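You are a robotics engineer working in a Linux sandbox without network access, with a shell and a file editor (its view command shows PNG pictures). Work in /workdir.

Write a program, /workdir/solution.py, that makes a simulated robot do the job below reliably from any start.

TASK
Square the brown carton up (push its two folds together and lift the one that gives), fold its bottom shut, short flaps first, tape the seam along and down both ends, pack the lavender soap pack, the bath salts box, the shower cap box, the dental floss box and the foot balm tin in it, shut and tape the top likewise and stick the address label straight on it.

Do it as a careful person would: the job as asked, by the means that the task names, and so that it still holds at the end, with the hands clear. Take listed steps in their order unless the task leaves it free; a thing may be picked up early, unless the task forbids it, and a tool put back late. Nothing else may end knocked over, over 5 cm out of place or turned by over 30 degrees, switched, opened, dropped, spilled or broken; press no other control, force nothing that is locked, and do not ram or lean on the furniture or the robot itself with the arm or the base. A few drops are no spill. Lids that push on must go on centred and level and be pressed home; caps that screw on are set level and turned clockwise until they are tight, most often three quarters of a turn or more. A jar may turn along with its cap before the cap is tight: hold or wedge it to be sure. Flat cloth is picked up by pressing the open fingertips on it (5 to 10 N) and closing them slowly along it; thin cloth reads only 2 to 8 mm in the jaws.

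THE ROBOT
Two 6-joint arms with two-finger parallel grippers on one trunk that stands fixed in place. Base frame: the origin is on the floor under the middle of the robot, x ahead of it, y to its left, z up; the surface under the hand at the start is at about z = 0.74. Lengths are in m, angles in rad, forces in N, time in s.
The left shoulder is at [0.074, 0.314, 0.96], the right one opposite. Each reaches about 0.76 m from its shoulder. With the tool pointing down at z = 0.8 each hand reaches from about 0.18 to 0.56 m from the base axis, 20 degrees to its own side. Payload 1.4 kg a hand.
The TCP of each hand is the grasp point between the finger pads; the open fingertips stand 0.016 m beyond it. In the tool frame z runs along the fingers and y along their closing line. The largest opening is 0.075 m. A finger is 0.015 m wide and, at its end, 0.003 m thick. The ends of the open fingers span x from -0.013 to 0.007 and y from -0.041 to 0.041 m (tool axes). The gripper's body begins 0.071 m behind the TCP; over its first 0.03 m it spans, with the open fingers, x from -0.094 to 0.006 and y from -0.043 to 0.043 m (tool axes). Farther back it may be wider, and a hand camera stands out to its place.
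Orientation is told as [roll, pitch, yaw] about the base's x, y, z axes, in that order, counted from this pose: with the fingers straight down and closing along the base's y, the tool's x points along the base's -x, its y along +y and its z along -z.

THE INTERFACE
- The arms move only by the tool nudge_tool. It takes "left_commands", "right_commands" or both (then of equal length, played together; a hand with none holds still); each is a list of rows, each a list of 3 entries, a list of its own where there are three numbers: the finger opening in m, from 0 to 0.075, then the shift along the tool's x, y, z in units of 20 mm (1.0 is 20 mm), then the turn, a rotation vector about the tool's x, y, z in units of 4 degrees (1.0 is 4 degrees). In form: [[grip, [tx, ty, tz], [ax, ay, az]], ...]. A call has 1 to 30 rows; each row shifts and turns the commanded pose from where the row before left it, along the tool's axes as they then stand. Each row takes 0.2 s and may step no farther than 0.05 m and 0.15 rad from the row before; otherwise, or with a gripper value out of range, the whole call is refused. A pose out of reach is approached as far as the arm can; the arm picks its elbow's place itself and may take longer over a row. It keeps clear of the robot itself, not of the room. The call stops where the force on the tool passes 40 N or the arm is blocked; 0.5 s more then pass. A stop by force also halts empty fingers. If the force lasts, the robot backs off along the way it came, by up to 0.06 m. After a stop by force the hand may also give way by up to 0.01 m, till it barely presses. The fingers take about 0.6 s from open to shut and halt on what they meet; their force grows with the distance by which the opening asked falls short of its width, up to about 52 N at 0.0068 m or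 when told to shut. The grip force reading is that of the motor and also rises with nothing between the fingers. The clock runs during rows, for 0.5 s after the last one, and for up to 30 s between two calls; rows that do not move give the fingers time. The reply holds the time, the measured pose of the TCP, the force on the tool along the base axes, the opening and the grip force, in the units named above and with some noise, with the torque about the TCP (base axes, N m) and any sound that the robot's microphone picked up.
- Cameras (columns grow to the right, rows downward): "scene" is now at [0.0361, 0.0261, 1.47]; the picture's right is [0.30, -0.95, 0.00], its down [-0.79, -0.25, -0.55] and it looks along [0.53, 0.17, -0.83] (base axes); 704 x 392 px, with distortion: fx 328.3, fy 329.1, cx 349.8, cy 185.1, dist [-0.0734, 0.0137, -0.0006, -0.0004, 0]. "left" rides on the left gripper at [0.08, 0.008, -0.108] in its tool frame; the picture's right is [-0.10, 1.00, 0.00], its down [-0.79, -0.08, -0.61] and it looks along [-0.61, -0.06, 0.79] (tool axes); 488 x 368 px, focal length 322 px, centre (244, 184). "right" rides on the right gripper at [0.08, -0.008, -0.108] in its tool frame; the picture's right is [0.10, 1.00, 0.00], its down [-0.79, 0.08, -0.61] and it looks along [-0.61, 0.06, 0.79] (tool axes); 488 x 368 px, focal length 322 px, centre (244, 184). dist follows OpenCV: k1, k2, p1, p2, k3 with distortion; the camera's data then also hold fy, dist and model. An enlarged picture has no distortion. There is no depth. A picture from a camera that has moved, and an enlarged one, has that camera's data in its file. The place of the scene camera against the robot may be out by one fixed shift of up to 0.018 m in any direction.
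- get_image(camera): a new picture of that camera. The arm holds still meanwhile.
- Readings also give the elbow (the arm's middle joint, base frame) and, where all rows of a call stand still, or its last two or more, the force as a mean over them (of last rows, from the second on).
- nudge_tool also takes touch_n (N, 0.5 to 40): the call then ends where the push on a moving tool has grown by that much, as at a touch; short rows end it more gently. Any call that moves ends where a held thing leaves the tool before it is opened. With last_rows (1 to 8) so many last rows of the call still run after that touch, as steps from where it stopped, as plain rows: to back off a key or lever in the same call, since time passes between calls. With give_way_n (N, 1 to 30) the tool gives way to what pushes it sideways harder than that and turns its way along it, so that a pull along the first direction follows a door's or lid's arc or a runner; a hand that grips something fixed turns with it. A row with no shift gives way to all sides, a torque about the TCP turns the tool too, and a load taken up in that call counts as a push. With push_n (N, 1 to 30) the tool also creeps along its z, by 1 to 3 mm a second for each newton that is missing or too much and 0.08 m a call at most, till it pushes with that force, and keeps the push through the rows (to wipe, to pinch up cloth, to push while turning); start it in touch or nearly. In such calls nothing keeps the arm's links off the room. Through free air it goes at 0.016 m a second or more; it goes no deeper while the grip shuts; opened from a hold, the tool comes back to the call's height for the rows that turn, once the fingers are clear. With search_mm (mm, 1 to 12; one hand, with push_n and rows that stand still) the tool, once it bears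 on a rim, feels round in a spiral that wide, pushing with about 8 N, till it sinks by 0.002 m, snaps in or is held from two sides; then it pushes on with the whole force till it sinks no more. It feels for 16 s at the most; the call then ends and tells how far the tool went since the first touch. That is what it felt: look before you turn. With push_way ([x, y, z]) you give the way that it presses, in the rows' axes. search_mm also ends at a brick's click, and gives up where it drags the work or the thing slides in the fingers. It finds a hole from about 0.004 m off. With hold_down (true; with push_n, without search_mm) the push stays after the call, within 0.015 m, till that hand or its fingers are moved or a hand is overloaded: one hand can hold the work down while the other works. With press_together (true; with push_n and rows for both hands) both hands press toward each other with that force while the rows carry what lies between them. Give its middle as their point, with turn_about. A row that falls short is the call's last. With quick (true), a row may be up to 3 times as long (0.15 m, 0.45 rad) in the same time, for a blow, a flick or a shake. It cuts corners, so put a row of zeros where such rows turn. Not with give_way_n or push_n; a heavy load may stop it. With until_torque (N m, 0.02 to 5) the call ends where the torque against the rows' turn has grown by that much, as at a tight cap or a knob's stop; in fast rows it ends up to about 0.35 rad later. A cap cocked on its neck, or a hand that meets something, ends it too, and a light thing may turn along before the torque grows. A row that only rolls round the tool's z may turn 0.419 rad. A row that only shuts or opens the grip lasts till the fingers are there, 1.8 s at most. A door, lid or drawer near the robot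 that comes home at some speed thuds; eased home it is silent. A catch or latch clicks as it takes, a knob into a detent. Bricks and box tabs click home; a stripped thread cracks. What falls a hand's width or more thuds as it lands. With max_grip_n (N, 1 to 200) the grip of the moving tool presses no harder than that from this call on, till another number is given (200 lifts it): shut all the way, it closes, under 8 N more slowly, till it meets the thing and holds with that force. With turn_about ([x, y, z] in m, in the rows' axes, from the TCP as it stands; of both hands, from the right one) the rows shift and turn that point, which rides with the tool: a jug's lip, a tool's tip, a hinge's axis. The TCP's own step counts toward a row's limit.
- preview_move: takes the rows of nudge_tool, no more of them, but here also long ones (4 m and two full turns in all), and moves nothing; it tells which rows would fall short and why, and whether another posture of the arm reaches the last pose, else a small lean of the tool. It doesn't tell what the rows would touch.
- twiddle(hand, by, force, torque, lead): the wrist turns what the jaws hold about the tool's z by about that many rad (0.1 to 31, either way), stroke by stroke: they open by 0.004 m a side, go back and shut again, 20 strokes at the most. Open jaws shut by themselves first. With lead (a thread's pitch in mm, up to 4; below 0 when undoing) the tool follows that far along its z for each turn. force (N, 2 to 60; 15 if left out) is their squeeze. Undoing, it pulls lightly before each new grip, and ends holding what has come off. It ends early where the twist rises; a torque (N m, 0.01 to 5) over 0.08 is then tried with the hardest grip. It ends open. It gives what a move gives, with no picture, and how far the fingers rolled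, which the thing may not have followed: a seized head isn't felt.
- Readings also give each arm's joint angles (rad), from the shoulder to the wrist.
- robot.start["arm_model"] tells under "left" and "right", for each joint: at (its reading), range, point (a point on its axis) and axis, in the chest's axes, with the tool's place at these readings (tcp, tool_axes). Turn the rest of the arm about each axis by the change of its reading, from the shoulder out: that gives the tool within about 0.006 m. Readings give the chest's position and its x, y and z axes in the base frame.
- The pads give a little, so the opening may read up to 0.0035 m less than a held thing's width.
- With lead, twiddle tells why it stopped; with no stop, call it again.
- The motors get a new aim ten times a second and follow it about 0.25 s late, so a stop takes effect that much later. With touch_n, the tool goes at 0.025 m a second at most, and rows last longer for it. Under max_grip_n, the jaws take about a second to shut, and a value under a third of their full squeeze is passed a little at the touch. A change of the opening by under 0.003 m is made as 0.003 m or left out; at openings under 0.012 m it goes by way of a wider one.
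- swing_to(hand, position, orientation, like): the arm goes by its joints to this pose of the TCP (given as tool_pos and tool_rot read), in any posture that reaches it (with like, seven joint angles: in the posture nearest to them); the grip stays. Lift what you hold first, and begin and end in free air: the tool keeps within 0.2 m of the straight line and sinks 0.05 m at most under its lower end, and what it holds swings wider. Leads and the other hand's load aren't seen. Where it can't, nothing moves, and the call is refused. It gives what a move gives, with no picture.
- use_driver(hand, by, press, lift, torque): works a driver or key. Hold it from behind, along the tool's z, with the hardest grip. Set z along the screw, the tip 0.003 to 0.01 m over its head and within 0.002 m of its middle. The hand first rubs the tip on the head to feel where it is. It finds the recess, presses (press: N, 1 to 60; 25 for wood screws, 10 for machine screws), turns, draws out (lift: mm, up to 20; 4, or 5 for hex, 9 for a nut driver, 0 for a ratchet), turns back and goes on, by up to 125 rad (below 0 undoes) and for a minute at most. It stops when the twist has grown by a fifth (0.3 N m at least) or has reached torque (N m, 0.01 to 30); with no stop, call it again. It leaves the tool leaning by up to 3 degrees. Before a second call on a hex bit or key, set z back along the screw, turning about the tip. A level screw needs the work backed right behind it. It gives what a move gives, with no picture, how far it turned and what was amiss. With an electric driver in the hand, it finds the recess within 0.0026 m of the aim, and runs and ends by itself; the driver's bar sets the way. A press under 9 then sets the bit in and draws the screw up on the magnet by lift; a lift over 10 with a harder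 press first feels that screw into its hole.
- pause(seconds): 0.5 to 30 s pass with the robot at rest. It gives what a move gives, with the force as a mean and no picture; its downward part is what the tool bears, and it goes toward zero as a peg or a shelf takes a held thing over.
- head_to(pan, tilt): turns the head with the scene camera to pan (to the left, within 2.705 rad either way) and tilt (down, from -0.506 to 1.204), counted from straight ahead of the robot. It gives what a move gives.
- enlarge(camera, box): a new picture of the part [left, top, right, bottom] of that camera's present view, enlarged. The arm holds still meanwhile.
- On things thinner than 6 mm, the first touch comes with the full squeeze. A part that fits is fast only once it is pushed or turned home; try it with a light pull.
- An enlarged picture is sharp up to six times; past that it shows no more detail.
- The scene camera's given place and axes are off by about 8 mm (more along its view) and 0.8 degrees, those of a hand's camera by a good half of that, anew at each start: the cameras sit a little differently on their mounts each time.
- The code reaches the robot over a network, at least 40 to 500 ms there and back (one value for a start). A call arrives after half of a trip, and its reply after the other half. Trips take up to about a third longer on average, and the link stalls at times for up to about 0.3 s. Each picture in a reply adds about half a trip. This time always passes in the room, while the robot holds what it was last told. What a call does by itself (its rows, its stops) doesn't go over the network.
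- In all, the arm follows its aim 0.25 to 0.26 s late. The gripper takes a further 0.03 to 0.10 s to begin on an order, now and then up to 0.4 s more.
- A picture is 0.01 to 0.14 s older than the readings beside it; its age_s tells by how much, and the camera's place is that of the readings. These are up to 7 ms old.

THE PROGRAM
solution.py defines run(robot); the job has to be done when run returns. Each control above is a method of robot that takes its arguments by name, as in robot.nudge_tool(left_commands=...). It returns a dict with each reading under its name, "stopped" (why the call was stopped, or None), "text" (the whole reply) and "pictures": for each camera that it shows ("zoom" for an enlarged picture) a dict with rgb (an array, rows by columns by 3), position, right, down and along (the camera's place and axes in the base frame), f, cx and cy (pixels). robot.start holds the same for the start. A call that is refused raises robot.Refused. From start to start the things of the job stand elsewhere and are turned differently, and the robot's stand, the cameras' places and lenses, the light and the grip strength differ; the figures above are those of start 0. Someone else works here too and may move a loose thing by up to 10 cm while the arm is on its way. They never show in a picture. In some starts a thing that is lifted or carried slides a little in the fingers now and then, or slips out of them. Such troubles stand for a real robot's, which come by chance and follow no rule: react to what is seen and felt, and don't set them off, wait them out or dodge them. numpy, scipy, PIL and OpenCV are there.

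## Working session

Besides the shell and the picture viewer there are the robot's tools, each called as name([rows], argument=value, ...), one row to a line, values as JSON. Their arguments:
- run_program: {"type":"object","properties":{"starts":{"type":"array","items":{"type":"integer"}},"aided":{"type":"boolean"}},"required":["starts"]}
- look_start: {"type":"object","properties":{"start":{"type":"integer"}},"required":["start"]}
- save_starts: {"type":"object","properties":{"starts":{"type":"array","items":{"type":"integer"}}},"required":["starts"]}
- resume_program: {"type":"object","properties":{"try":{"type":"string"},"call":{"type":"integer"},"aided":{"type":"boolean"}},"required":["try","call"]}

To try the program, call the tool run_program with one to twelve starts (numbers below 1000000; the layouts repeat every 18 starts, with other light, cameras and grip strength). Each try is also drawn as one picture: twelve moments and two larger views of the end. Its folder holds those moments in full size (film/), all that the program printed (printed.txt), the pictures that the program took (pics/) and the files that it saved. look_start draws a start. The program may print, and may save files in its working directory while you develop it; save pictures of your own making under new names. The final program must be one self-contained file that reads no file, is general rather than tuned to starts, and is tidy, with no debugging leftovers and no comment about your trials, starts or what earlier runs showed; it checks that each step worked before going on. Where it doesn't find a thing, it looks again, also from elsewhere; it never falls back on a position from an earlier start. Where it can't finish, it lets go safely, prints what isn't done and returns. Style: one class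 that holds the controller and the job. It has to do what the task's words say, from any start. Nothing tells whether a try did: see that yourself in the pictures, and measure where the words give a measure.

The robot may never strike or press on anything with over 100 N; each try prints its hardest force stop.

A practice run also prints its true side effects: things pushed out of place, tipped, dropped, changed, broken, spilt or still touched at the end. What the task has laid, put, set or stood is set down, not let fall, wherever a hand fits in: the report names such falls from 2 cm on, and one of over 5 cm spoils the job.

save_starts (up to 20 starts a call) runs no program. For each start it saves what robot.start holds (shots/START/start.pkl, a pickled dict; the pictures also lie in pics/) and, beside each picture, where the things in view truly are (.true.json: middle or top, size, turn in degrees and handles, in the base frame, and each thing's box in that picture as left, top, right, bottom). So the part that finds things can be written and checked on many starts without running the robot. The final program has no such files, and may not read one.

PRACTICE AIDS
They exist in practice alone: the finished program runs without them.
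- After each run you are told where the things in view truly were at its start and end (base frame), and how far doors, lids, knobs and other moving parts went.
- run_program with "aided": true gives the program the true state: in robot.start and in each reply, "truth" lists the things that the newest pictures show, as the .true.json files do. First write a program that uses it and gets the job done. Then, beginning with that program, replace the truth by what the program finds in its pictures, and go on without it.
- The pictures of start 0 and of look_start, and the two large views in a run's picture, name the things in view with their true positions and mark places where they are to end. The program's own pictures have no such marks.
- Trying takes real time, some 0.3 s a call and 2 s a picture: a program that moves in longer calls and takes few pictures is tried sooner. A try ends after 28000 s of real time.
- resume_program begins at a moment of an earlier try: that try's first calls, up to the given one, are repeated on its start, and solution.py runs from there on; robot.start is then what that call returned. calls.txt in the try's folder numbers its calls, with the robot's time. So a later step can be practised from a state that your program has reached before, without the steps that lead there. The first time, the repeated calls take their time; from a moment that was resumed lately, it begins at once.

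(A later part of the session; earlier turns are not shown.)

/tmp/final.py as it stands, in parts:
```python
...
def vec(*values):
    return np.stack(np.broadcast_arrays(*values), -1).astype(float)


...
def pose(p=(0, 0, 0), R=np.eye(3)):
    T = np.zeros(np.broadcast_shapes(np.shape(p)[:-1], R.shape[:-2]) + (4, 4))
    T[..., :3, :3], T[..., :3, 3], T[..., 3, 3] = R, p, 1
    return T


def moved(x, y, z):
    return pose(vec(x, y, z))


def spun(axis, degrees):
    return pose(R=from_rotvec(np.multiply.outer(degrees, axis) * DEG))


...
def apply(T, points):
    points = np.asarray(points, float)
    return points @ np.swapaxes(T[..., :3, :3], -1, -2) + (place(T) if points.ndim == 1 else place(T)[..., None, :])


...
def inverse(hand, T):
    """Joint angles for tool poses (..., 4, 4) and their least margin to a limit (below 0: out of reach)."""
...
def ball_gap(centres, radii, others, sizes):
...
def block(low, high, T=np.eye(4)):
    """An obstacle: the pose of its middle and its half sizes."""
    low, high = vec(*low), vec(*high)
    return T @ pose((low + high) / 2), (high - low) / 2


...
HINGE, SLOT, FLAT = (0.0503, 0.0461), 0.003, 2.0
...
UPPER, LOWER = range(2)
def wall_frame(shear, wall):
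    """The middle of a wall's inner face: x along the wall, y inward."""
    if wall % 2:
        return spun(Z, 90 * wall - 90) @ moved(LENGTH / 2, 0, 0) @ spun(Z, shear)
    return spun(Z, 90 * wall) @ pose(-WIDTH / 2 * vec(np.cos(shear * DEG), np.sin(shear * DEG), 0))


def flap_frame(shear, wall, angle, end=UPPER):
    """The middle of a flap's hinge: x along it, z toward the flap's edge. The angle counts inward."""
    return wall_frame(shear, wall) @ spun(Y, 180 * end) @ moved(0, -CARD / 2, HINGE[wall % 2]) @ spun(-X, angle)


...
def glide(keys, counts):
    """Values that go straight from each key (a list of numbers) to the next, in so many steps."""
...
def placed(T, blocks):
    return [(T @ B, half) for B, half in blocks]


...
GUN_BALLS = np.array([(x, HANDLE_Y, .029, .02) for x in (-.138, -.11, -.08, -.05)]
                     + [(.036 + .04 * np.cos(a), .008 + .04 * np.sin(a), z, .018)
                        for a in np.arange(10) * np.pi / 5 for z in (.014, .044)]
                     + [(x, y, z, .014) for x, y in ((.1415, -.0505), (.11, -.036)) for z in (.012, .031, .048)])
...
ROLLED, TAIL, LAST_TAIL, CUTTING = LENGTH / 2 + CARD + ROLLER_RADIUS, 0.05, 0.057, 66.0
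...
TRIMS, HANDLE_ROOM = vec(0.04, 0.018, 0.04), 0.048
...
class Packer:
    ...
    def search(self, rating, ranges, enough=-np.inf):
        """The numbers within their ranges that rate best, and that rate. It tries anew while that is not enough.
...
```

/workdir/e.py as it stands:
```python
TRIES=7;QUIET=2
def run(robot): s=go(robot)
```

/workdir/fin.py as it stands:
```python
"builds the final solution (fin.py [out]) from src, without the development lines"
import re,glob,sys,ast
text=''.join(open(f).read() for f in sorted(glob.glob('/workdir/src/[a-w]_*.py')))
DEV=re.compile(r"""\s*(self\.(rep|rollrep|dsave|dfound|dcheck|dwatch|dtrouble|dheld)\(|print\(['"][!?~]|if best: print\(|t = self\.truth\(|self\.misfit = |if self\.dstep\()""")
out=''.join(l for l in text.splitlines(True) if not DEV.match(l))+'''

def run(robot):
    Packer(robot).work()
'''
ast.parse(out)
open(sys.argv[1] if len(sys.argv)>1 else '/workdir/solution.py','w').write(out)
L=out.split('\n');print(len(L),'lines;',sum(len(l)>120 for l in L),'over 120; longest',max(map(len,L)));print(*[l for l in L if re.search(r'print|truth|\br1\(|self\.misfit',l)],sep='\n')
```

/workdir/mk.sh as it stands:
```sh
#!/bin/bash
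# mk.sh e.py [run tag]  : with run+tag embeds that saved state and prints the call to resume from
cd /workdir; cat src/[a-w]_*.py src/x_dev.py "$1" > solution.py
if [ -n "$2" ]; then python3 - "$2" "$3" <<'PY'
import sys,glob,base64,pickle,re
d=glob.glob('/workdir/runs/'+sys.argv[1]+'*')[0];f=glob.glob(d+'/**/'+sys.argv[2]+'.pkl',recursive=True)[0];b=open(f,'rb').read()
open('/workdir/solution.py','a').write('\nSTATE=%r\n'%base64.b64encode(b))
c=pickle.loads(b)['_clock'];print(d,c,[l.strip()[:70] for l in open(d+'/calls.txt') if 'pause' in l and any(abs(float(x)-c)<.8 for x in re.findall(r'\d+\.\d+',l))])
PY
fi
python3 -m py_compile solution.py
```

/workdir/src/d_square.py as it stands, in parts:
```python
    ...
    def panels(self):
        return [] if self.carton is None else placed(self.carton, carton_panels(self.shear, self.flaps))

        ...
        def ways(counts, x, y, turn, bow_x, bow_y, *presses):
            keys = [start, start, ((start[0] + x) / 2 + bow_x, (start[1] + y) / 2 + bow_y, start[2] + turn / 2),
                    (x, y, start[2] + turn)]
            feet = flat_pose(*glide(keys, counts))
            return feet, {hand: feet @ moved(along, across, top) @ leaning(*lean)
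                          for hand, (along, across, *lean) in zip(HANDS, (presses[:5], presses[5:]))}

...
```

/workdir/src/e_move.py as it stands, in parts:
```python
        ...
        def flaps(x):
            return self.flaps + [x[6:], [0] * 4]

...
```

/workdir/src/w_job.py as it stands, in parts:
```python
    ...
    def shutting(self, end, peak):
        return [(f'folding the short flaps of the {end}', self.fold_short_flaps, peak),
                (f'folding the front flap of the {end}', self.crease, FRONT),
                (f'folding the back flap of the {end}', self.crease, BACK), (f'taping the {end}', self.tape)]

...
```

```bash
cd /workdir && cat > /tmp/p.py <<'E'
from ed import *
import re
def j(f,a,b):
    p='/workdir/src/'+f;s=open(p).read();m=re.search(r'\s+'.join(map(re.escape,a.split())),s);assert m,(f,a);open(p,'w').write(s[:m.start()]+b+s[m.end():])
j('c_vision.py',"points = np.array([apply(panels[number][0], point) for number, point in zip(numbers, points)]).reshape(-1, 3)","points = np.reshape([apply(panels[number][0], point) for number, point in zip(numbers, points)], (-1, 3))")
j('e_fold.py',"other=inverse('right', ways['right'])[0], more=around),","other=inverse('right', ways['right'])[0], more=around),")
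j('e_move.py',"[[3, 8] * 2, [0] * 4], (30, 20, 12, 6, 3, 3))","[[3, 8] * 2, [0] * 4], (30, 20, 12, 6, 3, 3))")
j('f_tape.py',"""keys = [(0.15, -TAIL, first)] * 2 + [(ROLLED, 0.02, first), (0.105, 0.012, second), (change_x, 0.012, third), (-0.08, 0.012, fourth), (-0.1135, 0.012, fourth), (-ROLLED, -LAST_TAIL, last), (-ROLLED - 0.015, -LAST_TAIL, CUTTING)]""",
"""keys = [(0.15, -TAIL, first), (0.15, -TAIL, first), (ROLLED, 0.02, first), (0.105, 0.012, second),
                (change_x, 0.012, third), (-0.08, 0.012, fourth), (-0.1135, 0.012, fourth),
                (-ROLLED, -LAST_TAIL, last), (-ROLLED - 0.015, -LAST_TAIL, CUTTING)]""")
j('f_tape.py',"other=False, **options)], 0)\n","other=False, **options)], 0)")
j('f_tape.py',"room = np.minimum(room, ball_gap(arm[..., 3:12, :], radii[3:12], handle, GUN_BALLS[:1, 3]).min(-1) - HANDLE_ROOM)","gaps = ball_gap(arm[..., 3:12, :], radii[3:12], handle, GUN_BALLS[:1, 3])\n        room = np.minimum(room, gaps.min(-1) - HANDLE_ROOM)")
j('g_pack.py',"inward, heights = glide([(start, 0.1), (start, height), (end, height), (end, height), (start, height), (start, 0.1)], (5, 10, 15, 6, 4))","keys = [(start, 0.1), (start, height), (end, height), (end, height), (start, height), (start, 0.1)]\n        inward, heights = glide(keys, (5, 10, 15, 6, 4))")
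j('g_pack.py',"flap = flap_frame(self.shear, wall, self.flaps[UPPER, wall]) walls += placed(carton, [block((-half, -0.06, -0.05), (half, 0, HINGE[wall % 2]), wall_frame(self.shear, wall)),","frame, flap = wall_frame(self.shear, wall), flap_frame(self.shear, wall, self.flaps[UPPER, wall])\n            walls += placed(carton, [block((-half, -0.06, -0.05), (half, 0, HINGE[wall % 2]), frame),")
j('g_pack.py',"return spun(Z, 180 * (turn > 0)) @ moved(0, -size[2] / 2, size[0] / 2) @ pose(R=np.column_stack([-Z, -X, Y]))","return spun(Z, 180 * (turn > 0)) @ pose(vec(0, -size[2], size[0]) / 2, np.column_stack([-Z, -X, Y]))")
j('g_pack.py',"[(0, 1)], 0.004, 360 if side else 180)","[(0, 1)], 0.004, 360 if side else 180)")
j('w_job.py',"""*self.shutting('top', 138), ('laying the label on', self.stick_label), ('pressing the label', self.press_label), ('putting the tape gun back',""","""*self.shutting('top', 138),
                 ('laying the label on', self.stick_label), ('pressing the label', self.press_label),
                 ('putting the tape gun back',""")
E
PYTHONPATH=. python3 /tmp/p.py; python3 fin.py /tmp/final.py; cat src/d_square.py src/e_fold.py | grep -v "self.rep(\|print('!"; cat /tmp/dryall.txt | cut -c1-250
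```

```text
2787 lines; 0 over 120; longest 120
                print(f'Not done, because {reason}:', ', '.join(name for name, *_ in steps[number:]))
        print('The carton is packed, taped and labelled.')
    # ---------------------------------------------------------------- squaring the carton up

    def panels(self):
        return [] if self.carton is None else placed(self.carton, carton_panels(self.shear, self.flaps))

    def under_hinge(self):
        """The table under the middle of the flat carton's back flap's hinge: y away from its edge, z up."""
        middle = place(self.carton @ flap_frame(FLAT, BACK, 0))
        return flat_pose(*middle[:2], yaw_of(self.carton))

    def slide(self, goal, period, top, reach):
        """Both hands press on the carton's top, within a reach of its middle, and slide it toward a goal."""
        start, (middle, half) = (*self.carton[:2, 3], yaw_of(self.carton)), self.hull()
        foot = inv(flat_pose(*start))
        walls = placed(foot, self.panels()[:4])

        def ways(counts, x, y, turn, bow_x, bow_y, *presses):
            keys = [start, start, ((start[0] + x) / 2 + bow_x, (start[1] + y) / 2 + bow_y, start[2] + turn / 2),
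                    (x, y, start[2] + turn)]
            feet = flat_pose(*glide(keys, counts))
            return feet, {hand: feet @ moved(along, across, top) @ leaning(*lean)
                          for hand, (along, across, *lean) in zip(HANDS, (presses[:5], presses[5:]))}

        def rating(x, y, turn, *choice):
            feet, poses = ways((2, 2, 2), x, y, turn, *choice)
            feet = joined(feet, feet[:, -1:])
            poses = {hand: raised(joined(way, way[:, -1:]), vec(0.04, 0, 0, 0, 0, 0, 0.04))
                     for hand, way in poses.items()}
            options = dict(push=-SLIDING * Z, opening=0, more=placed(feet, walls[:4 * (top > 0.05)]))
            room = np.min([self.rate('left', poses['left'], other=inverse('right', poses['right'])[0], **options),
                           self.rate('right', poses['right'], other=False, **options),
                           self.berth(feet[:, 2:-1] @ foot @ self.carton @ middle, half) + 0.018], 0)
            miss = (np.hypot(x - goal[0], y - goal[1]) + 0.002 * np.abs(wrap(start[2] + turn - goal[2], period))
                    + 0.2 * np.hypot(*choice[:2]))
            narrow = np.maximum(1.4 * reach[0] - np.abs(choice[2] - choice[7]), 0)
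            return np.minimum(room, 0.012) - (0.05 * miss + 0.05 * narrow + 2e-5 * (choice[5] + choice[10]))[:, 0]

        press = [(-reach[0], reach[0]), (-reach[1], reach[1]), (-180, 180), (0, 35), (-180, 180)]
        leeway = np.outer((0.08, 0.1, 25, 0.08, 0.08), (-1, 1))
        near = vec(*goal[:2], wrap(goal[2] - start[2], period), 0, 0)[:, None] + leeway
        choice, rate = self.search(rating, list(near) + press * 2, 0.005)
        self.demand(rate + 0.01, 'slide the carton')
        if np.hypot(*(choice[:2] - start[:2])) + 0.002 * abs(choice[2]) < 0.012:
            return
        feet, poses = ways((1, 9, 9), *choice)
        for hand in HANDS:
            self.travel(hand, raised(poses[hand][0], 0.04), 0)
        self.play({hand: self.steps(hand, raised(poses[hand][0], vec(0.025, 0.012, 0.004, 0))) for hand in HANDS})
        pushes = {hand: SLIDING * (0.3 * unit(np.diff(place(way), axis=0, prepend=place(way[:1]) + Z)) - Z)
                  for hand, way in poses.items()}
        self.play({hand: self.steps(hand, joined(way, way[-1], way[-1]), push=np.r_[pushes[hand], [-SLIDING * Z] * 2])
                   for hand, way in poses.items()})
        self.play({hand: self.steps(hand, raised(poses[hand][-1], vec(0, 0.015, 0.04))) for hand in HANDS})
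        self.carton = feet[-1] @ foot @ self.carton

    def find_flat(self):
        self.park(*HANDS)
        self.things['carton'] = self.carton
        self.find('carton')
        self.survey([self.scene_picture(place(self.carton), 0.24)])

    def pinch(self, along, side, skew, roll, opening=0.071):
        """The tool with one fingertip at the back flap's hinge, rolled about that hinge."""
        rolled = self.under_hinge() @ moved(0, 0, 0.008) @ spun(-X, roll) @ moved(along, -0.0052, 0.0036 - 0.04 * along)
        return rolled @ spun(X, 7) @ leaning(90 + 90 * np.sign(side), skew) @ pose(Z * TIP - contact(side, opening))

    def plan_pinch(self):
        """The numbers of the pinch that rolls the farthest, and whether it has room and rolls far enough."""
        def rating(along, side, skew, roll):
            room = self.rate('right', self.pinch(along, side, skew, roll * vec(0, 0.5, 1)), push=-PINCH_PRESS * Z,
                             opening=OPEN)
            return np.minimum(room - 0.008, 0) * 1e4 + (roll + 8 * np.sign(side) - 0.3 * np.abs(skew - wish))[:, 0]

        wish = self.random.uniform(10, 30) if self.failures else 25
        choice, rate = self.search(rating, [(-0.01, 0.055), (-1, 1), (0, 30), (25, 60)])
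        return choice, rate > 47

    def raise_flap(self):
        """Pinches the back flap between a fingertip at its hinge and one at its edge, and bends it up."""
        along, side, skew, roll = self.plan_pinch()[0]
        pinch = partial(self.pinch, along, side, skew)
        press = np.r_[-PINCH_PRESS * Z, contact(side, 0.071)]
        self.travel('right', raised(pinch(0, OPEN), 0.025), OPEN)
        self.glance('right')
        for _ in range(5):
            start = pinch(0, OPEN)
            self.follow('right', raised(start, vec(0.018, 0.011, 0.006, 0.003, 0.001, 0)), OPEN)
            self.move('right', start, push=np.r_[-PINCH_PRESS * Z, contact(side, OPEN)])
            self.follow('right', [pinch(0)] * 3, 0.056, press, max_grip_n=PINCH_GRIP)
            width = self.state['right_grip_width']
            if 0.0645 < width < 0.0735:
                break
            self.follow('right', raised(start, vec(0, 0, 0.01, 0.02)), OPEN)
            self.carton = pose((0.069 - width if width > 0.059 else -0.009) * self.under_hinge()[:3, 1]) @ self.carton
        else:
            raise Trouble('the fingers do not find the edge of the flap')
        self.play({'right': [step for angle in np.r_[np.linspace(3, roll, int(roll / 3)), [roll] * 10] for step in
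                             self.steps('right', [pinch(angle)],
                                        push=np.r_[press, -self.under_hinge()[:3, 0] * angle / 150])]})
        self.move('right', self.aimed('right'), opening=OPEN, max_grip_n=200)
        self.move('right', raised(pinch(0.6 * roll, OPEN), 0.035))
        self.park('right')
        if not self.flap_is_up(rest_after(roll - 3), 13):
            raise Trouble('the back flap has not come up')

    def flap_is_up(self, angle, leeway):
        """Tells whether the flat carton's back flap stands up by about an angle, and notes how far."""
        picture = self.confirm()
        self.flaps[UPPER, BACK] = -angle
        shown = self.read_flaps(picture, leeway)[BACK]
        self.flaps *= shown & (np.arange(4) == BACK)
        return shown

    def scoop(self, along, side, skew, lean):
        """The tool at the raised back flap for a given opening, and the depth to which it takes the flap."""
        rest = -self.flaps[UPPER, BACK] * DEG
        edge = vec(-FLAP * np.cos(rest) - 0.002, 0.0087 + FLAP * np.sin(rest))
        lowest = 0.0105 + 0.008 * np.abs(np.sin(skew * DEG))
        depth = np.minimum((edge[1] - lowest) / np.cos(lean * DEG), 0.03)
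        frame = self.under_hinge() @ moved(-along, *edge) @ spun(X, lean)

        def tool(opening, short=0.0, above=0.0):
            return frame @ moved(0, opening / 2 - short, above - depth) @ leaning(90 + 90 * np.sign(side), skew)

        return tool, depth

    def holds(self, values, grips):
        """The carton's frame and the hands' poses for values of (x, y, yaw, tilt, lift, shear, front, back flap)."""
        carton, shear = standing(*values[:5]), values[5]
        return carton, {hand: carton @ flap_frame(shear, wall, values[6 + wall // 2]) @ grips[hand]
                        for hand, wall in (('left', FRONT), ('right', BACK))}

    def plan_squaring(self):
        """Chooses the two grips and the way of the carton from lying flat to standing, bent well past square."""
        lying_at = [*place(self.carton)[:2], yaw_of(self.carton), 0, 0, FLAT, 0]

        def layout(along, side, skew, lean, left_along, left_side, left_skew, x, y, yaw, tilt, peak, turn, more, splay,
                   end_x, end_y, back):
            tool, depth = self.scoop(along, side, skew, lean)
            grips = {'right': flap_grip(along, depth, -side, skew),
                     'left': flap_grip(left_along, 0.026, left_side, left_skew)}
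            keys = [lying_at + [lean - 90], lying_at + [-peak], lying_at + [-rest_after(peak)],
                    [x, y, yaw, tilt, 0, FLAT, 0, -rest_after(peak)],
                    [(2 * x + end_x) / 3, (2 * y + end_y) / 3, yaw + turn, 90, 0.015, 50, -splay, -splay],
                    [end_x, end_y, yaw + turn + more, 90, 0.015, OVERBEND, -splay, -splay],
                    [end_x, end_y, yaw + turn + more + back, 90, 0.01, 90, -splay, -splay]]
            return tool, grips, keys

        def rating(*choice):
            tool, grips, keys = layout(*choice)
            values = glide(keys, (1, 1, 3, 2, 2, 1))
            carton, poses = self.holds(values, grips)
            flaps = placed(carton, carton_panels(values[5], [[values[6], 0, values[7], 0], [0] * 4])[4:8])
            left, right, away = poses['left'][:, 4:], inverse('right', poses['right'][:, 4:])[0], moved(0, 0, -0.05)
            rooms = np.minimum(0.014, [
                self.rate('right', tool(0.05, 0.009, vec(0, 0.045)), opening=0.05, other=False) + 0.004,
                self.rate('right', poses['right'], (), opening=0, other=False, more=flaps[:2] + flaps[3:]) + 0.004,
                self.rate('left', left, (), opening=0, other=right, more=[(T[:, 4:], half) for T, half in flaps[1:]]),
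                self.rate('left', left[:, :1] @ away, (), opening=0.045, other=right[:, :1],
                          more=[(T[:, 4:5], half) for T, half in flaps[1:]]),
                *(inverse(hand, poses[hand][:, -1] @ away)[1] / 10 for hand in HANDS),
                self.free_space(carton_points(carton[:, 2:], values[5][:, 2:])) - 0.01,
                self.on_table(carton_points(carton[:, -1:], 90.0)).min((-1, -2)) - 0.005])
            return 0.7 * rooms.min(0) + 0.3 * rooms.mean(0)

        self.opening['right'] = 0
        y, least_lean = self.carton[1, 3], max(20, 57 + self.flaps[UPPER, BACK])
        choice, rate = self.search(rating, [(-0.085, -0.02), (-1, 1), (-30, 30), (least_lean, 60),
                                            (0.045, 0.09), (-1, 1), (-25, 25), (0.3, 0.5), (y - 0.12, y + 0.12),
                                            (-160, -40), (40, 70), (70, 90), (-70, 20), (-110, 0), (0, 20),
                                            (0.32, 0.52), (-0.2, 0.1), (-30, 60)], 0.0139)
        self.opening['right'] = OPEN
        self.demand(rate - 0.003, 'square the carton up')
        return layout(*choice)

    def shear_now(self, grips):
        """The shear that follows from where the two hands hold the front and the back flap."""
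        front, back = (self.tool(hand) @ inv(grips[hand]) for hand in HANDS)
        across, along = place(back) - place(front), unit(front[:3, 0] - back[:3, 0])
        return np.arctan2(np.linalg.norm(np.cross(across, along)), across @ along) / DEG

    def carry(self, values, grips, effort=0.0):
        """Both hands carry the carton through values (see holds) and shear it with an effort in N."""
        carton, poses = self.holds(values, grips)
        way = (carton @ spun(Z, values[5]))[:, :3, 1] * np.reshape(effort, (-1, 1))
        steps = {hand: [self.steps(hand, [T], push=np.r_[-SIDE[hand] * force + 0.5 * Z, 0, 0, FLAP - 0.01])[0]
                        for T, force in zip(poses[hand], way)] for hand in HANDS}
        self.carton = carton[-1]
        self.play(steps)

    def grip_seen(self, hand, wall):
        """How a hand holds an upper flap, by the carton's surveyed pose."""
        T = inv(self.carton @ flap_frame(self.shear, wall, self.flaps[UPPER, wall])) @ self.tool(hand)
        side, (along, _, height) = np.sign(T[0, 0]), apply(T, Z * TIP)
        skew = np.arctan2(-side * T[0, 2], -T[2, 2]) / DEG
        return flap_grip(along, FLAP - height, side, skew)

    def join_in(self, grips):
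        """The left hand takes the front flap of the carton that the right one holds up."""
        def goal():
            return self.carton @ flap_frame(FLAT, FRONT, 0) @ grips['left']

        self.travel('left', goal() @ moved(0, 0, -0.065), 0.045)
        for _ in range(3):
            pictures = [self.scene_picture(place(self.carton), 0.24), self.hand_picture('left')]
            shares = self.survey(pictures, (0.01,) * 3, (4, 4, 3), 0, [[0, 0, 5, 0], [0] * 4], (30, 20, 12, 6, 3, 3))
            if min(shares) > 0.4:
                grips['right'] = self.grip_seen('right', BACK)
                self.follow('left', goal() @ moved(0, 0, np.linspace(-0.045, 0, 7)))
                self.grip('left', 0)
                if self.has_flap('left'):
                    return
                self.grip('left', 0.045)
                self.move('left', goal() @ moved(0, 0, -0.065), 0.012)
        raise Trouble('the left hand does not get the front flap')

    def square_up(self):
        """Raises the back flap, lifts the carton by it, and opens it with both hands till it stays square."""
        self.shear, self.flaps = FLAT, np.zeros((2, 4))
        self.find_flat()
        for attempt in range(2):
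            x, y, _ = place(self.under_hinge())
            handy = 0.35 < x < 0.49 and -0.3 < y < -0.05 and -118 < yaw_of(self.carton) < -68
            if handy and self.plan_pinch()[1] and (attempt or self.failures % 3 < 2):
                break
            self.slide((0.45, -0.1, -90 + 10 * attempt), 360, 0.007, (0.16, 0.04))
            self.find_flat()
        if not (self.failures and self.flap_is_up(38, 20)):
            self.raise_flap()
        tool, grips, keys = self.plan_squaring()
        self.travel('right', tool(0.05, 0.009, 0.045), 0.05)
        self.follow('right', tool(0.05, *glide([(0.009, 0.045), (0.009, 0), (0, 0)], (6, 3))))
        self.play({'right': [self.steps('right', [tool(opening)], opening)[0] for opening in (0.042, 0.034, 0.026)]})
        self.move('right', tool(0.018), opening=0)
        self.move('right', self.holds(glide([keys[0]] * 2, [1]), grips)[1]['right'][0], 0.008)
        self.check_flap('right')
        _, poses = self.holds(glide(keys[:3], (6, 6)), grips)
        hinge = place(inv(grips['right']) @ moved(grips['right'][0, 3], 0, 0))
        shares = vec(5, 7, 9, 10, 10, 10, 8, 6, 4, 2, 1, 0)
        pushes = np.array([np.r_[-0.8 * share * Z, hinge, -0.04 * share * self.carton[:3, 0]] for share in shares])
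        self.follow('right', poses['right'][:6], push=pushes[:6])
        self.robot.pause(seconds=4)
        self.follow('right', poses['right'][6:], push=pushes[6:])
        carton, poses = self.holds(glide(keys[2:4], [16]), grips)
        self.follow('right', poses['right'], push=np.r_[0.5 * Z, 0, 0, 0.06])
        self.carton, self.flaps[UPPER, BACK] = carton[-1], keys[3][7]
        try:
            self.join_in(grips)
        except Trouble:
            self.park('left')
            self.follow('right', poses['right'][::-1], push=np.r_[0.5 * Z, 0, 0, 0.06])
            self.carton = lying(*keys[0][:3])
            raise
        self.carry(glide(keys[3:5], [12]), grips, np.linspace(1, 2.5, 12))
        self.carry(glide(keys[4:6], [16]), grips, np.linspace(2.5, 4.5, 16))
        self.robot.pause(seconds=20)
        down = keys[6][:4] + [-0.004] + keys[6][5:]
        self.carry(glide(keys[5:] + [down], (14, 3)), grips, np.r_[np.linspace(4, 0, 8), [0] * 9])
        self.play({hand: self.steps(hand, joined(*[self.aimed(hand)] * 3), 0.04) for hand in HANDS})
        self.play({hand: self.steps(hand, self.aimed(hand) @ moved(0, 0, np.linspace(-0.01, -0.05, 5)))
                   for hand in HANDS})
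        self.carton, self.shear = standing(*down[:3]), 90.0
        self.flaps[UPPER] = (-5, 0, -28, 0)
        self.look_over((3, 2, 8, 2), 8)

    # ---------------------------------------------------------------- folding the flaps

    def folding_rate(self, carton, *tilts):
        panels, first = carton_panels(90.0), min(*self.flaps[UPPER, 1::2], 0)
        around, angles = placed(carton, panels[:5] + panels[6:7]), vec(first, first, 45, 90, 120, 145)
        ways = {hand: raised(folder(carton, hand, angles, *tilts[2 * i:2 * i + 2], 0.025 * np.eye(6)[0])[1],
                             0.03 * np.eye(6)[0])
                for i, hand in enumerate(HANDS)}
        room = np.minimum(self.rate('left', ways['left'], opening=FOLD_OPENING,
                                    other=inverse('right', ways['right'])[0], more=around),
                          self.rate('right', ways['right'], opening=FOLD_OPENING, other=False, more=around))
        return np.minimum(room, 0.012) + 0.004 * np.abs(carton[..., 1, 0]).ravel() - 0.004

    def fold_short_flaps(self, peak):
        """Both hands push the short flaps in together, far past level, and hold them till the creases set."""
        choice = self.arrange(self.folding_rate, FOLDING_RANGES, 0.008)
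        tilts = dict(zip(HANDS, choice.reshape(2, 2)))
        first = dict(zip(HANDS, self.flaps[UPPER, 1::2][::int(np.sign(self.carton[1, 0]))]))
        now, effort = dict(first), dict.fromkeys(HANDS, FOLD_FORCE)

        def at(hand, angle, gap=0.0):
            return folder(self.carton, hand, angle, *tilts[hand], gap)

        def sweep(angles, sizes):
            steps = {}
            for hand in HANDS:
                flaps, poses = at(hand, angles[hand])
                steps[hand] = self.steps(hand, poses, push=flaps[:, :3, 1] * sizes[hand][:, None])
            self.play(steps)

        for hand in HANDS:
            self.travel(hand, raised(at(hand, first[hand], 0.025)[1], 0.03), FOLD_OPENING)
        self.confirm()
        self.play({hand: self.steps(hand, raised(at(hand, first[hand], vec(0.025, 0.02, 0.014, 0.008, 0.002))[1],
                                                 vec(0.015, 0, 0, 0, 0))) for hand in HANDS})
        for _ in range(10):
            angles = {hand: np.linspace(angle, min(angle + 28, max(min(now.values()) + 45, first[hand]), peak), 6)[1:]
                      for hand, angle in now.items()}
            sweep(angles, {hand: effort[hand] * np.clip((angles[hand] - first[hand]) / 25, 0, 1) for hand in HANDS})
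            for hand in HANDS:
                _, inward, up = apply(inv(short_hinge(self.carton, hand)) @ self.tool(hand), (-0.003, 0, 0.01))
                now[hand] = min(wrap(np.arctan2(inward, up) / DEG - 82) + 90, peak)
                felt = -self.force(hand) @ at(hand, now[hand])[0][:3, 1]
                effort[hand] = np.clip(felt, 0.7 * FOLD_FORCE, 1.6 * FOLD_FORCE)
            if min(now.values()) > peak - 5:
                break
        if min(now.values()) < peak - 20:
            raise Trouble('the short flaps do not fold')
        self.robot.pause(seconds=8)
        rest = rest_after(peak)
        sweep(dict.fromkeys(HANDS, np.linspace(peak, rest - 12, 10)),
              dict.fromkeys(HANDS, FOLD_FORCE * np.linspace(0.6, -0.3, 10).clip(0)))
        self.play({hand: self.steps(hand, raised(at(hand, rest - 12)[1], vec(0.02, 0.04, 0.06))) for hand in HANDS})
        self.flaps[UPPER, 1::2] = rest
        self.look_over(6)
        if self.flaps[UPPER, 1::2].min() < 70:
            raise Trouble('the short flaps do not stay down')

    def crease(self, wall):
        """Grips a long flap near a corner and bends it in, pressing the carton onto the table."""
        def grip(end, side, lean):
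            return flap_grip(np.sign(end) * 0.088, GRIP_DEPTH, side, np.sign(end * side) * lean)

        def way(carton, end, side, lean, angle, shares):
            rest = self.flaps[UPPER, wall]
            return carton @ flap_frame(self.shear, wall, rest + (angle - rest) * shares) @ grip(end, side, lean)

        def hand_rate(hand, carton, *choice):
            panels, poses = carton_panels(self.shear, self.flaps), way(carton, *choice, np.linspace(0, 1, 7))
            opposite, half = panels[6 - wall]
            near = placed(raised(carton, -0.004), panels[:4] + panels[5:8:2]) + [(carton @ opposite, half + 0.005)]
            room = np.minimum(self.rate(hand, poses, (), -8 * Z, opening=0.004, other=False, more=near),
                              self.rate(hand, poses[:, :5:2] @ moved(0, 0, -0.048), (), opening=0.036, other=False))
            return np.minimum(room, 0.006) + 3e-4 * (choice[3][:, 0] - 80) - 1e-5 * np.abs(choice[2][:, 0] - 40)

        def rating(carton, *choice):
            return np.maximum(*(hand_rate(hand, carton, *choice) for hand in HANDS))

        choice = self.arrange(rating, [(-1, 1), (-1, 1), (0, 76), (72, 82)], 0.003, 360)
        hand = max(HANDS, key=lambda hand: hand_rate(hand, self.carton, *choice[:, None, None]))
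        self.park(OTHER[hand])
        self.take_flap(hand, way(np.eye(4), *choice, 0.0))
        hinge = apply(inv(grip(*choice[:3])), (np.sign(choice[0]) * 0.088, 0, 0))
        axis = (self.carton @ wall_frame(self.shear, wall))[:3, 0]

        def pushes(presses, torques):
            return np.array([np.r_[-press * Z, hinge, -torque * axis] for press, torque in zip(presses, torques)])

        shares = np.linspace(0, 1, 16)
        self.follow(hand, way(self.carton, *choice, shares), push=pushes([8] * 16, np.minimum(2 * shares, 0.4)))
        self.robot.pause(seconds=6)
        self.check_flap(hand)
        self.flaps[UPPER, wall], easing = rest_after(choice[3]), np.linspace(0.7, 0, 8)
        self.follow(hand, way(self.carton, *choice, np.linspace(1, 0, 8)), push=pushes(8 * easing, 0.4 * easing))
        self.leave_flap(hand)
        self.look_over(6)
1 calls 480 cpu 166 drags 10 gaps 0 
0 calls 473 cpu 182 drags 9 gaps 1 
```

```bash
cd /workdir && sleep 570; cat /tmp/dryall.txt | cut -c1-250
```

```text
1 calls 480 cpu 166 drags 10 gaps 0 
0 calls 473 cpu 182 drags 9 gaps 1 
2 calls 498 cpu 188 drags 10 gaps 1 
3 calls 473 cpu 192 drags 9 gaps 0 
4 calls 478 cpu 154 drags 10 gaps 1 
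5 calls 478 cpu 146 drags 9 gaps 1 
7 calls 464 cpu 144 drags 9 gaps 2 
8 calls 484 cpu 164 drags 11 gaps 1 
9 calls 500 cpu 176 drags 9 gaps 0 
10 calls 484 cpu 175 drags 10 gaps 1 
```

```bash
cd /workdir && sleep 570; cat /tmp/dryall.txt | cut -c1-250; for i in $(cut -d' ' -f1 /tmp/dryall.txt); do echo -n "$i: "; grep -a -B1 "canturn\|^shut\|!open" /tmp/dry/$i.txt >/dev/null; awk '/^# (6|16) /{f=1} /^# (7|17) /{f=0; print l} f&&/!here/{l=$0}' /tmp/dry/$i.txt | sed 's/.*!here//; s/  */ /g' | awk '{printf "%s | ", $0}' | cut -c1-220; echo; done
```

```text
1 calls 480 cpu 166 drags 10 gaps 0 
0 calls 473 cpu 182 drags 9 gaps 1 
2 calls 498 cpu 188 drags 10 gaps 1 
3 calls 473 cpu 192 drags 9 gaps 0 
4 calls 478 cpu 154 drags 10 gaps 1 
5 calls 478 cpu 146 drags 9 gaps 1 
7 calls 464 cpu 144 drags 9 gaps 2 
8 calls 484 cpu 164 drags 11 gaps 1 
9 calls 500 cpu 176 drags 9 gaps 0 
10 calls 484 cpu 175 drags 10 gaps 1 
11 calls 498 cpu 185 drags 9 gaps 1 
12 calls 476 cpu 168 drags 11 gaps 1 
14 calls 469 cpu 163 drags 10 gaps 0 
13 calls 503 cpu 188 drags 11 gaps 4 
16 calls 475 cpu 142 drags 9 gaps 0 
15 calls 505 cpu 258 drags 12 gaps 1 
1:  [ 92.16 82.79 0.024 80.296 23.992 38. -0.079 37.73 -0.059 -73.548 45.762 146.775] [10] |  [ 90.454 86.839 0.05 87.729 33.306 37.94 -0.072 21.513 -0.044 -45.778 55. 43.983] [12] | 

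0:  [ 92.177 88.506 0.05 87.689 36.419 35.794 -0.062 32.277 -0.043 -54.89 55. 43.621] [13] |  [ 91.251 93.777 0.049 88.618 30.705 37.949 -0.076 20. -0.035 -81.419 39.575 201.849] [14] | 

2:  [ 87.904 85.948 0.05 89.761 37.196 38. -0.053 22.578 -0.042 -65.855 53.441 42.392] [11] |  [ 90.998 86.12 0.041 83.454 33.901 37.989 -0.079 20. -0.051 -40.135 50.568 45.384] [6] | 

3:  [ 86.749 88.593 0.05 87.331 28.57 22.952 -0.071 46.126 -0.05 -60.678 49.866 131.508] [13] |  [ 92.424 88.383 0.05 86.529 32.173 37.309 -0.046 40.79 -0.057 -76.391 38.054 123.252] [14] | 

4:  [ 87.696 89.068 0.047 85.339 33.665 36.929 -0.048 33.356 -0.082 -76.303 45.151 168.42 ] [10] |  [ 93.186 86.177 0.05 88.845 35.393 37.359 -0.071 41.511 -0.043 -54.82 55. 43.933] [12] | 

5:  [ 91.52 87.069 0.05 88.807 29.271 32.185 -0.066 39.363 -0.05 -63.839 47.794 130.896] [13] |  [ 90.841 85.829 0.049 89.445 37.472 37.103 -0.073 36.3 -0.045 -50.602 50.335 46.238] [12] | 

7:  [ 93.647 87.95 0.05 87.914 35.487 34.51 -0.054 45.835 0.022 -62.214 53.224 44.063] [12] |  [ 87.922 69.247 0.05 87.402 32.891 37.09 -0.071 32.29 -0.082 -56.151 50.955 142.457] [9] | 

8:  [ 91.262 90.382 0.05 89.184 35.204 29.694 -0.054 45.934 -0.044 -52.102 53.998 44.575] [12] |  [ 93.865 83.34 0.05 84.051 36.381 37.774 -0.079 34.722 -0.044 -51.059 53.979 43.255] [12] | 

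9:  [ 92.776 81.795 0.047 71.972 33.477 37.496 -0.077 39.389 -0.049 -62.44 49.483 138.667] [12] |  [ 91.568 86.821 0.05 87.843 34.015 38. -0.058 36.116 -0.044 -48.235 55. 44.351] [12] | 

10:  [ 85. 83.741 0.049 84.285 36.783 38. -0.077 39.993 -0.054 -64.687 34.702 91.83 ] [13] |  [101.662 92.358 0.037 90. 34.582 37.581 -0.071 24.205 -0.082 -57.196 52.122 138.375] [9] | 

11:  [ 87.928 71.899 0.05 69.219 33.582 38. -0.061 47.135 0.019 -44.85 48.815 44.633] [11] |  [ 89.7 84.47 0.024 87.795 30.309 35.68 -0.07 45.019 -0.082 -54.147 51.464 152.952] [6] | 

12:  [ 91.75 73.787 0.05 79.847 36.296 35.81 -0.066 39.372 -0.06 -75.207 43.017 131.967] [13] |  [ 91.074 89.47 0.05 81.556 34.219 38. -0.058 38.804 -0.049 -64.707 51.139 134.061] [13] | 

14:  [ 93.264 83.17 0.049 84.957 36.719 37.311 -0.075 37.176 -0.05 -45.883 39.459 63.172] [11] |  [ 92.797 94.167 0.05 87.873 33.067 38. -0.07 30.744 -0.044 -41.676 54.724 43.901] [11] | 

13:  [ 86.203 87.76 0.05 88.472 35.922 37.579 -0.069 44.453 -0.044 -51.866 53.608 45.019] [12] |  [ 88.314 87.822 0.01 87.879 29.405 38. -0.072 28.74 -0.08 -57.223 50.306 133.462] [9] | 

16:  [ 89.115 87.31 0.047 88.149 22. 35.358 -0.069 41.153 0.018 -45.98 54.038 43.569] [11] |  [100.624 79.317 0.05 83.352 37.546 37.548 -0.08 39.589 -0.044 -50.135 55. 43.43 ] [12] | 

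15:  [ 85.394 87.123 0.05 87.681 38. 35.976 -0.076 39.479 -0.043 -58.396 54.626 41.028] [12] |  [ 86.118 75.724 0.049 78.344 30.459 36.828 -0.055 32.086 -0.053 -66.356 46.899 133.516] [13] | 
```

```bash
cd /workdir && tail -2 /tmp/dryall.txt | cut -c1-200; pgrep -f dry.py; ./mk.sh e.py && python3 dry.py -q 17 | cut -c1-200; ls runs | tail -3
```

```text
15 calls 505 cpu 258 drags 12 gaps 1 
17 calls 501 cpu 243 drags 11 gaps 3 
17 calls 501 cpu 242 drags 11 gaps 3 
131_start124
131_start90
131_start93
```

```bash
cd /workdir && ls && cat e.py && wc -l solution.py
```

```text
__pycache__
an.py
cal.py
cal10.py
cal2.py
cal5.py
cal6.py
cal7.py
cal8.py
cal9.py
cr1.py
cr2.py
dev.py
dry.py
dryall.sh
e.py
e1.py
e2.py
e_probe.py
e_probe2.py
e_t.py
ed.py
fa1.py
fa2.py
fa3.py
fa4.py
fa5.py
fa6.py
fin.py
g.py
gl1.py
gl2.py
gl3.py
gl4.py
keep_099.py
keep_102.py
lay
lg.sh
lib.py
m1.py
m10.py
m11.py
m12.py
m13.py
m14.py
m15.py
m16.py
m17.py
m18.py
m2.py
m3.py
m4.py
m5.py
m6.py
m7.py
m8.py
m9.py
mk.sh
mont.py
ov.py
pf.py
pics
pk1.py
pl.py
plan.py
plot.py
pv.py
rip.py
rl.py
runs
s1.py
s10.py
s2.py
s3.py
s4.py
s5.py
s6.py
s7.py
s8.py
s9.py
savelay.py
shots
show.sh
solution.py
sq.py
src
src_old
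start0
t.py
t1.py
t2.py
t3.py
top.py
v
vis.py
wrapl.py
TRIES=7;QUIET=2
def run(robot): s=go(robot)
2947 solution.py
```

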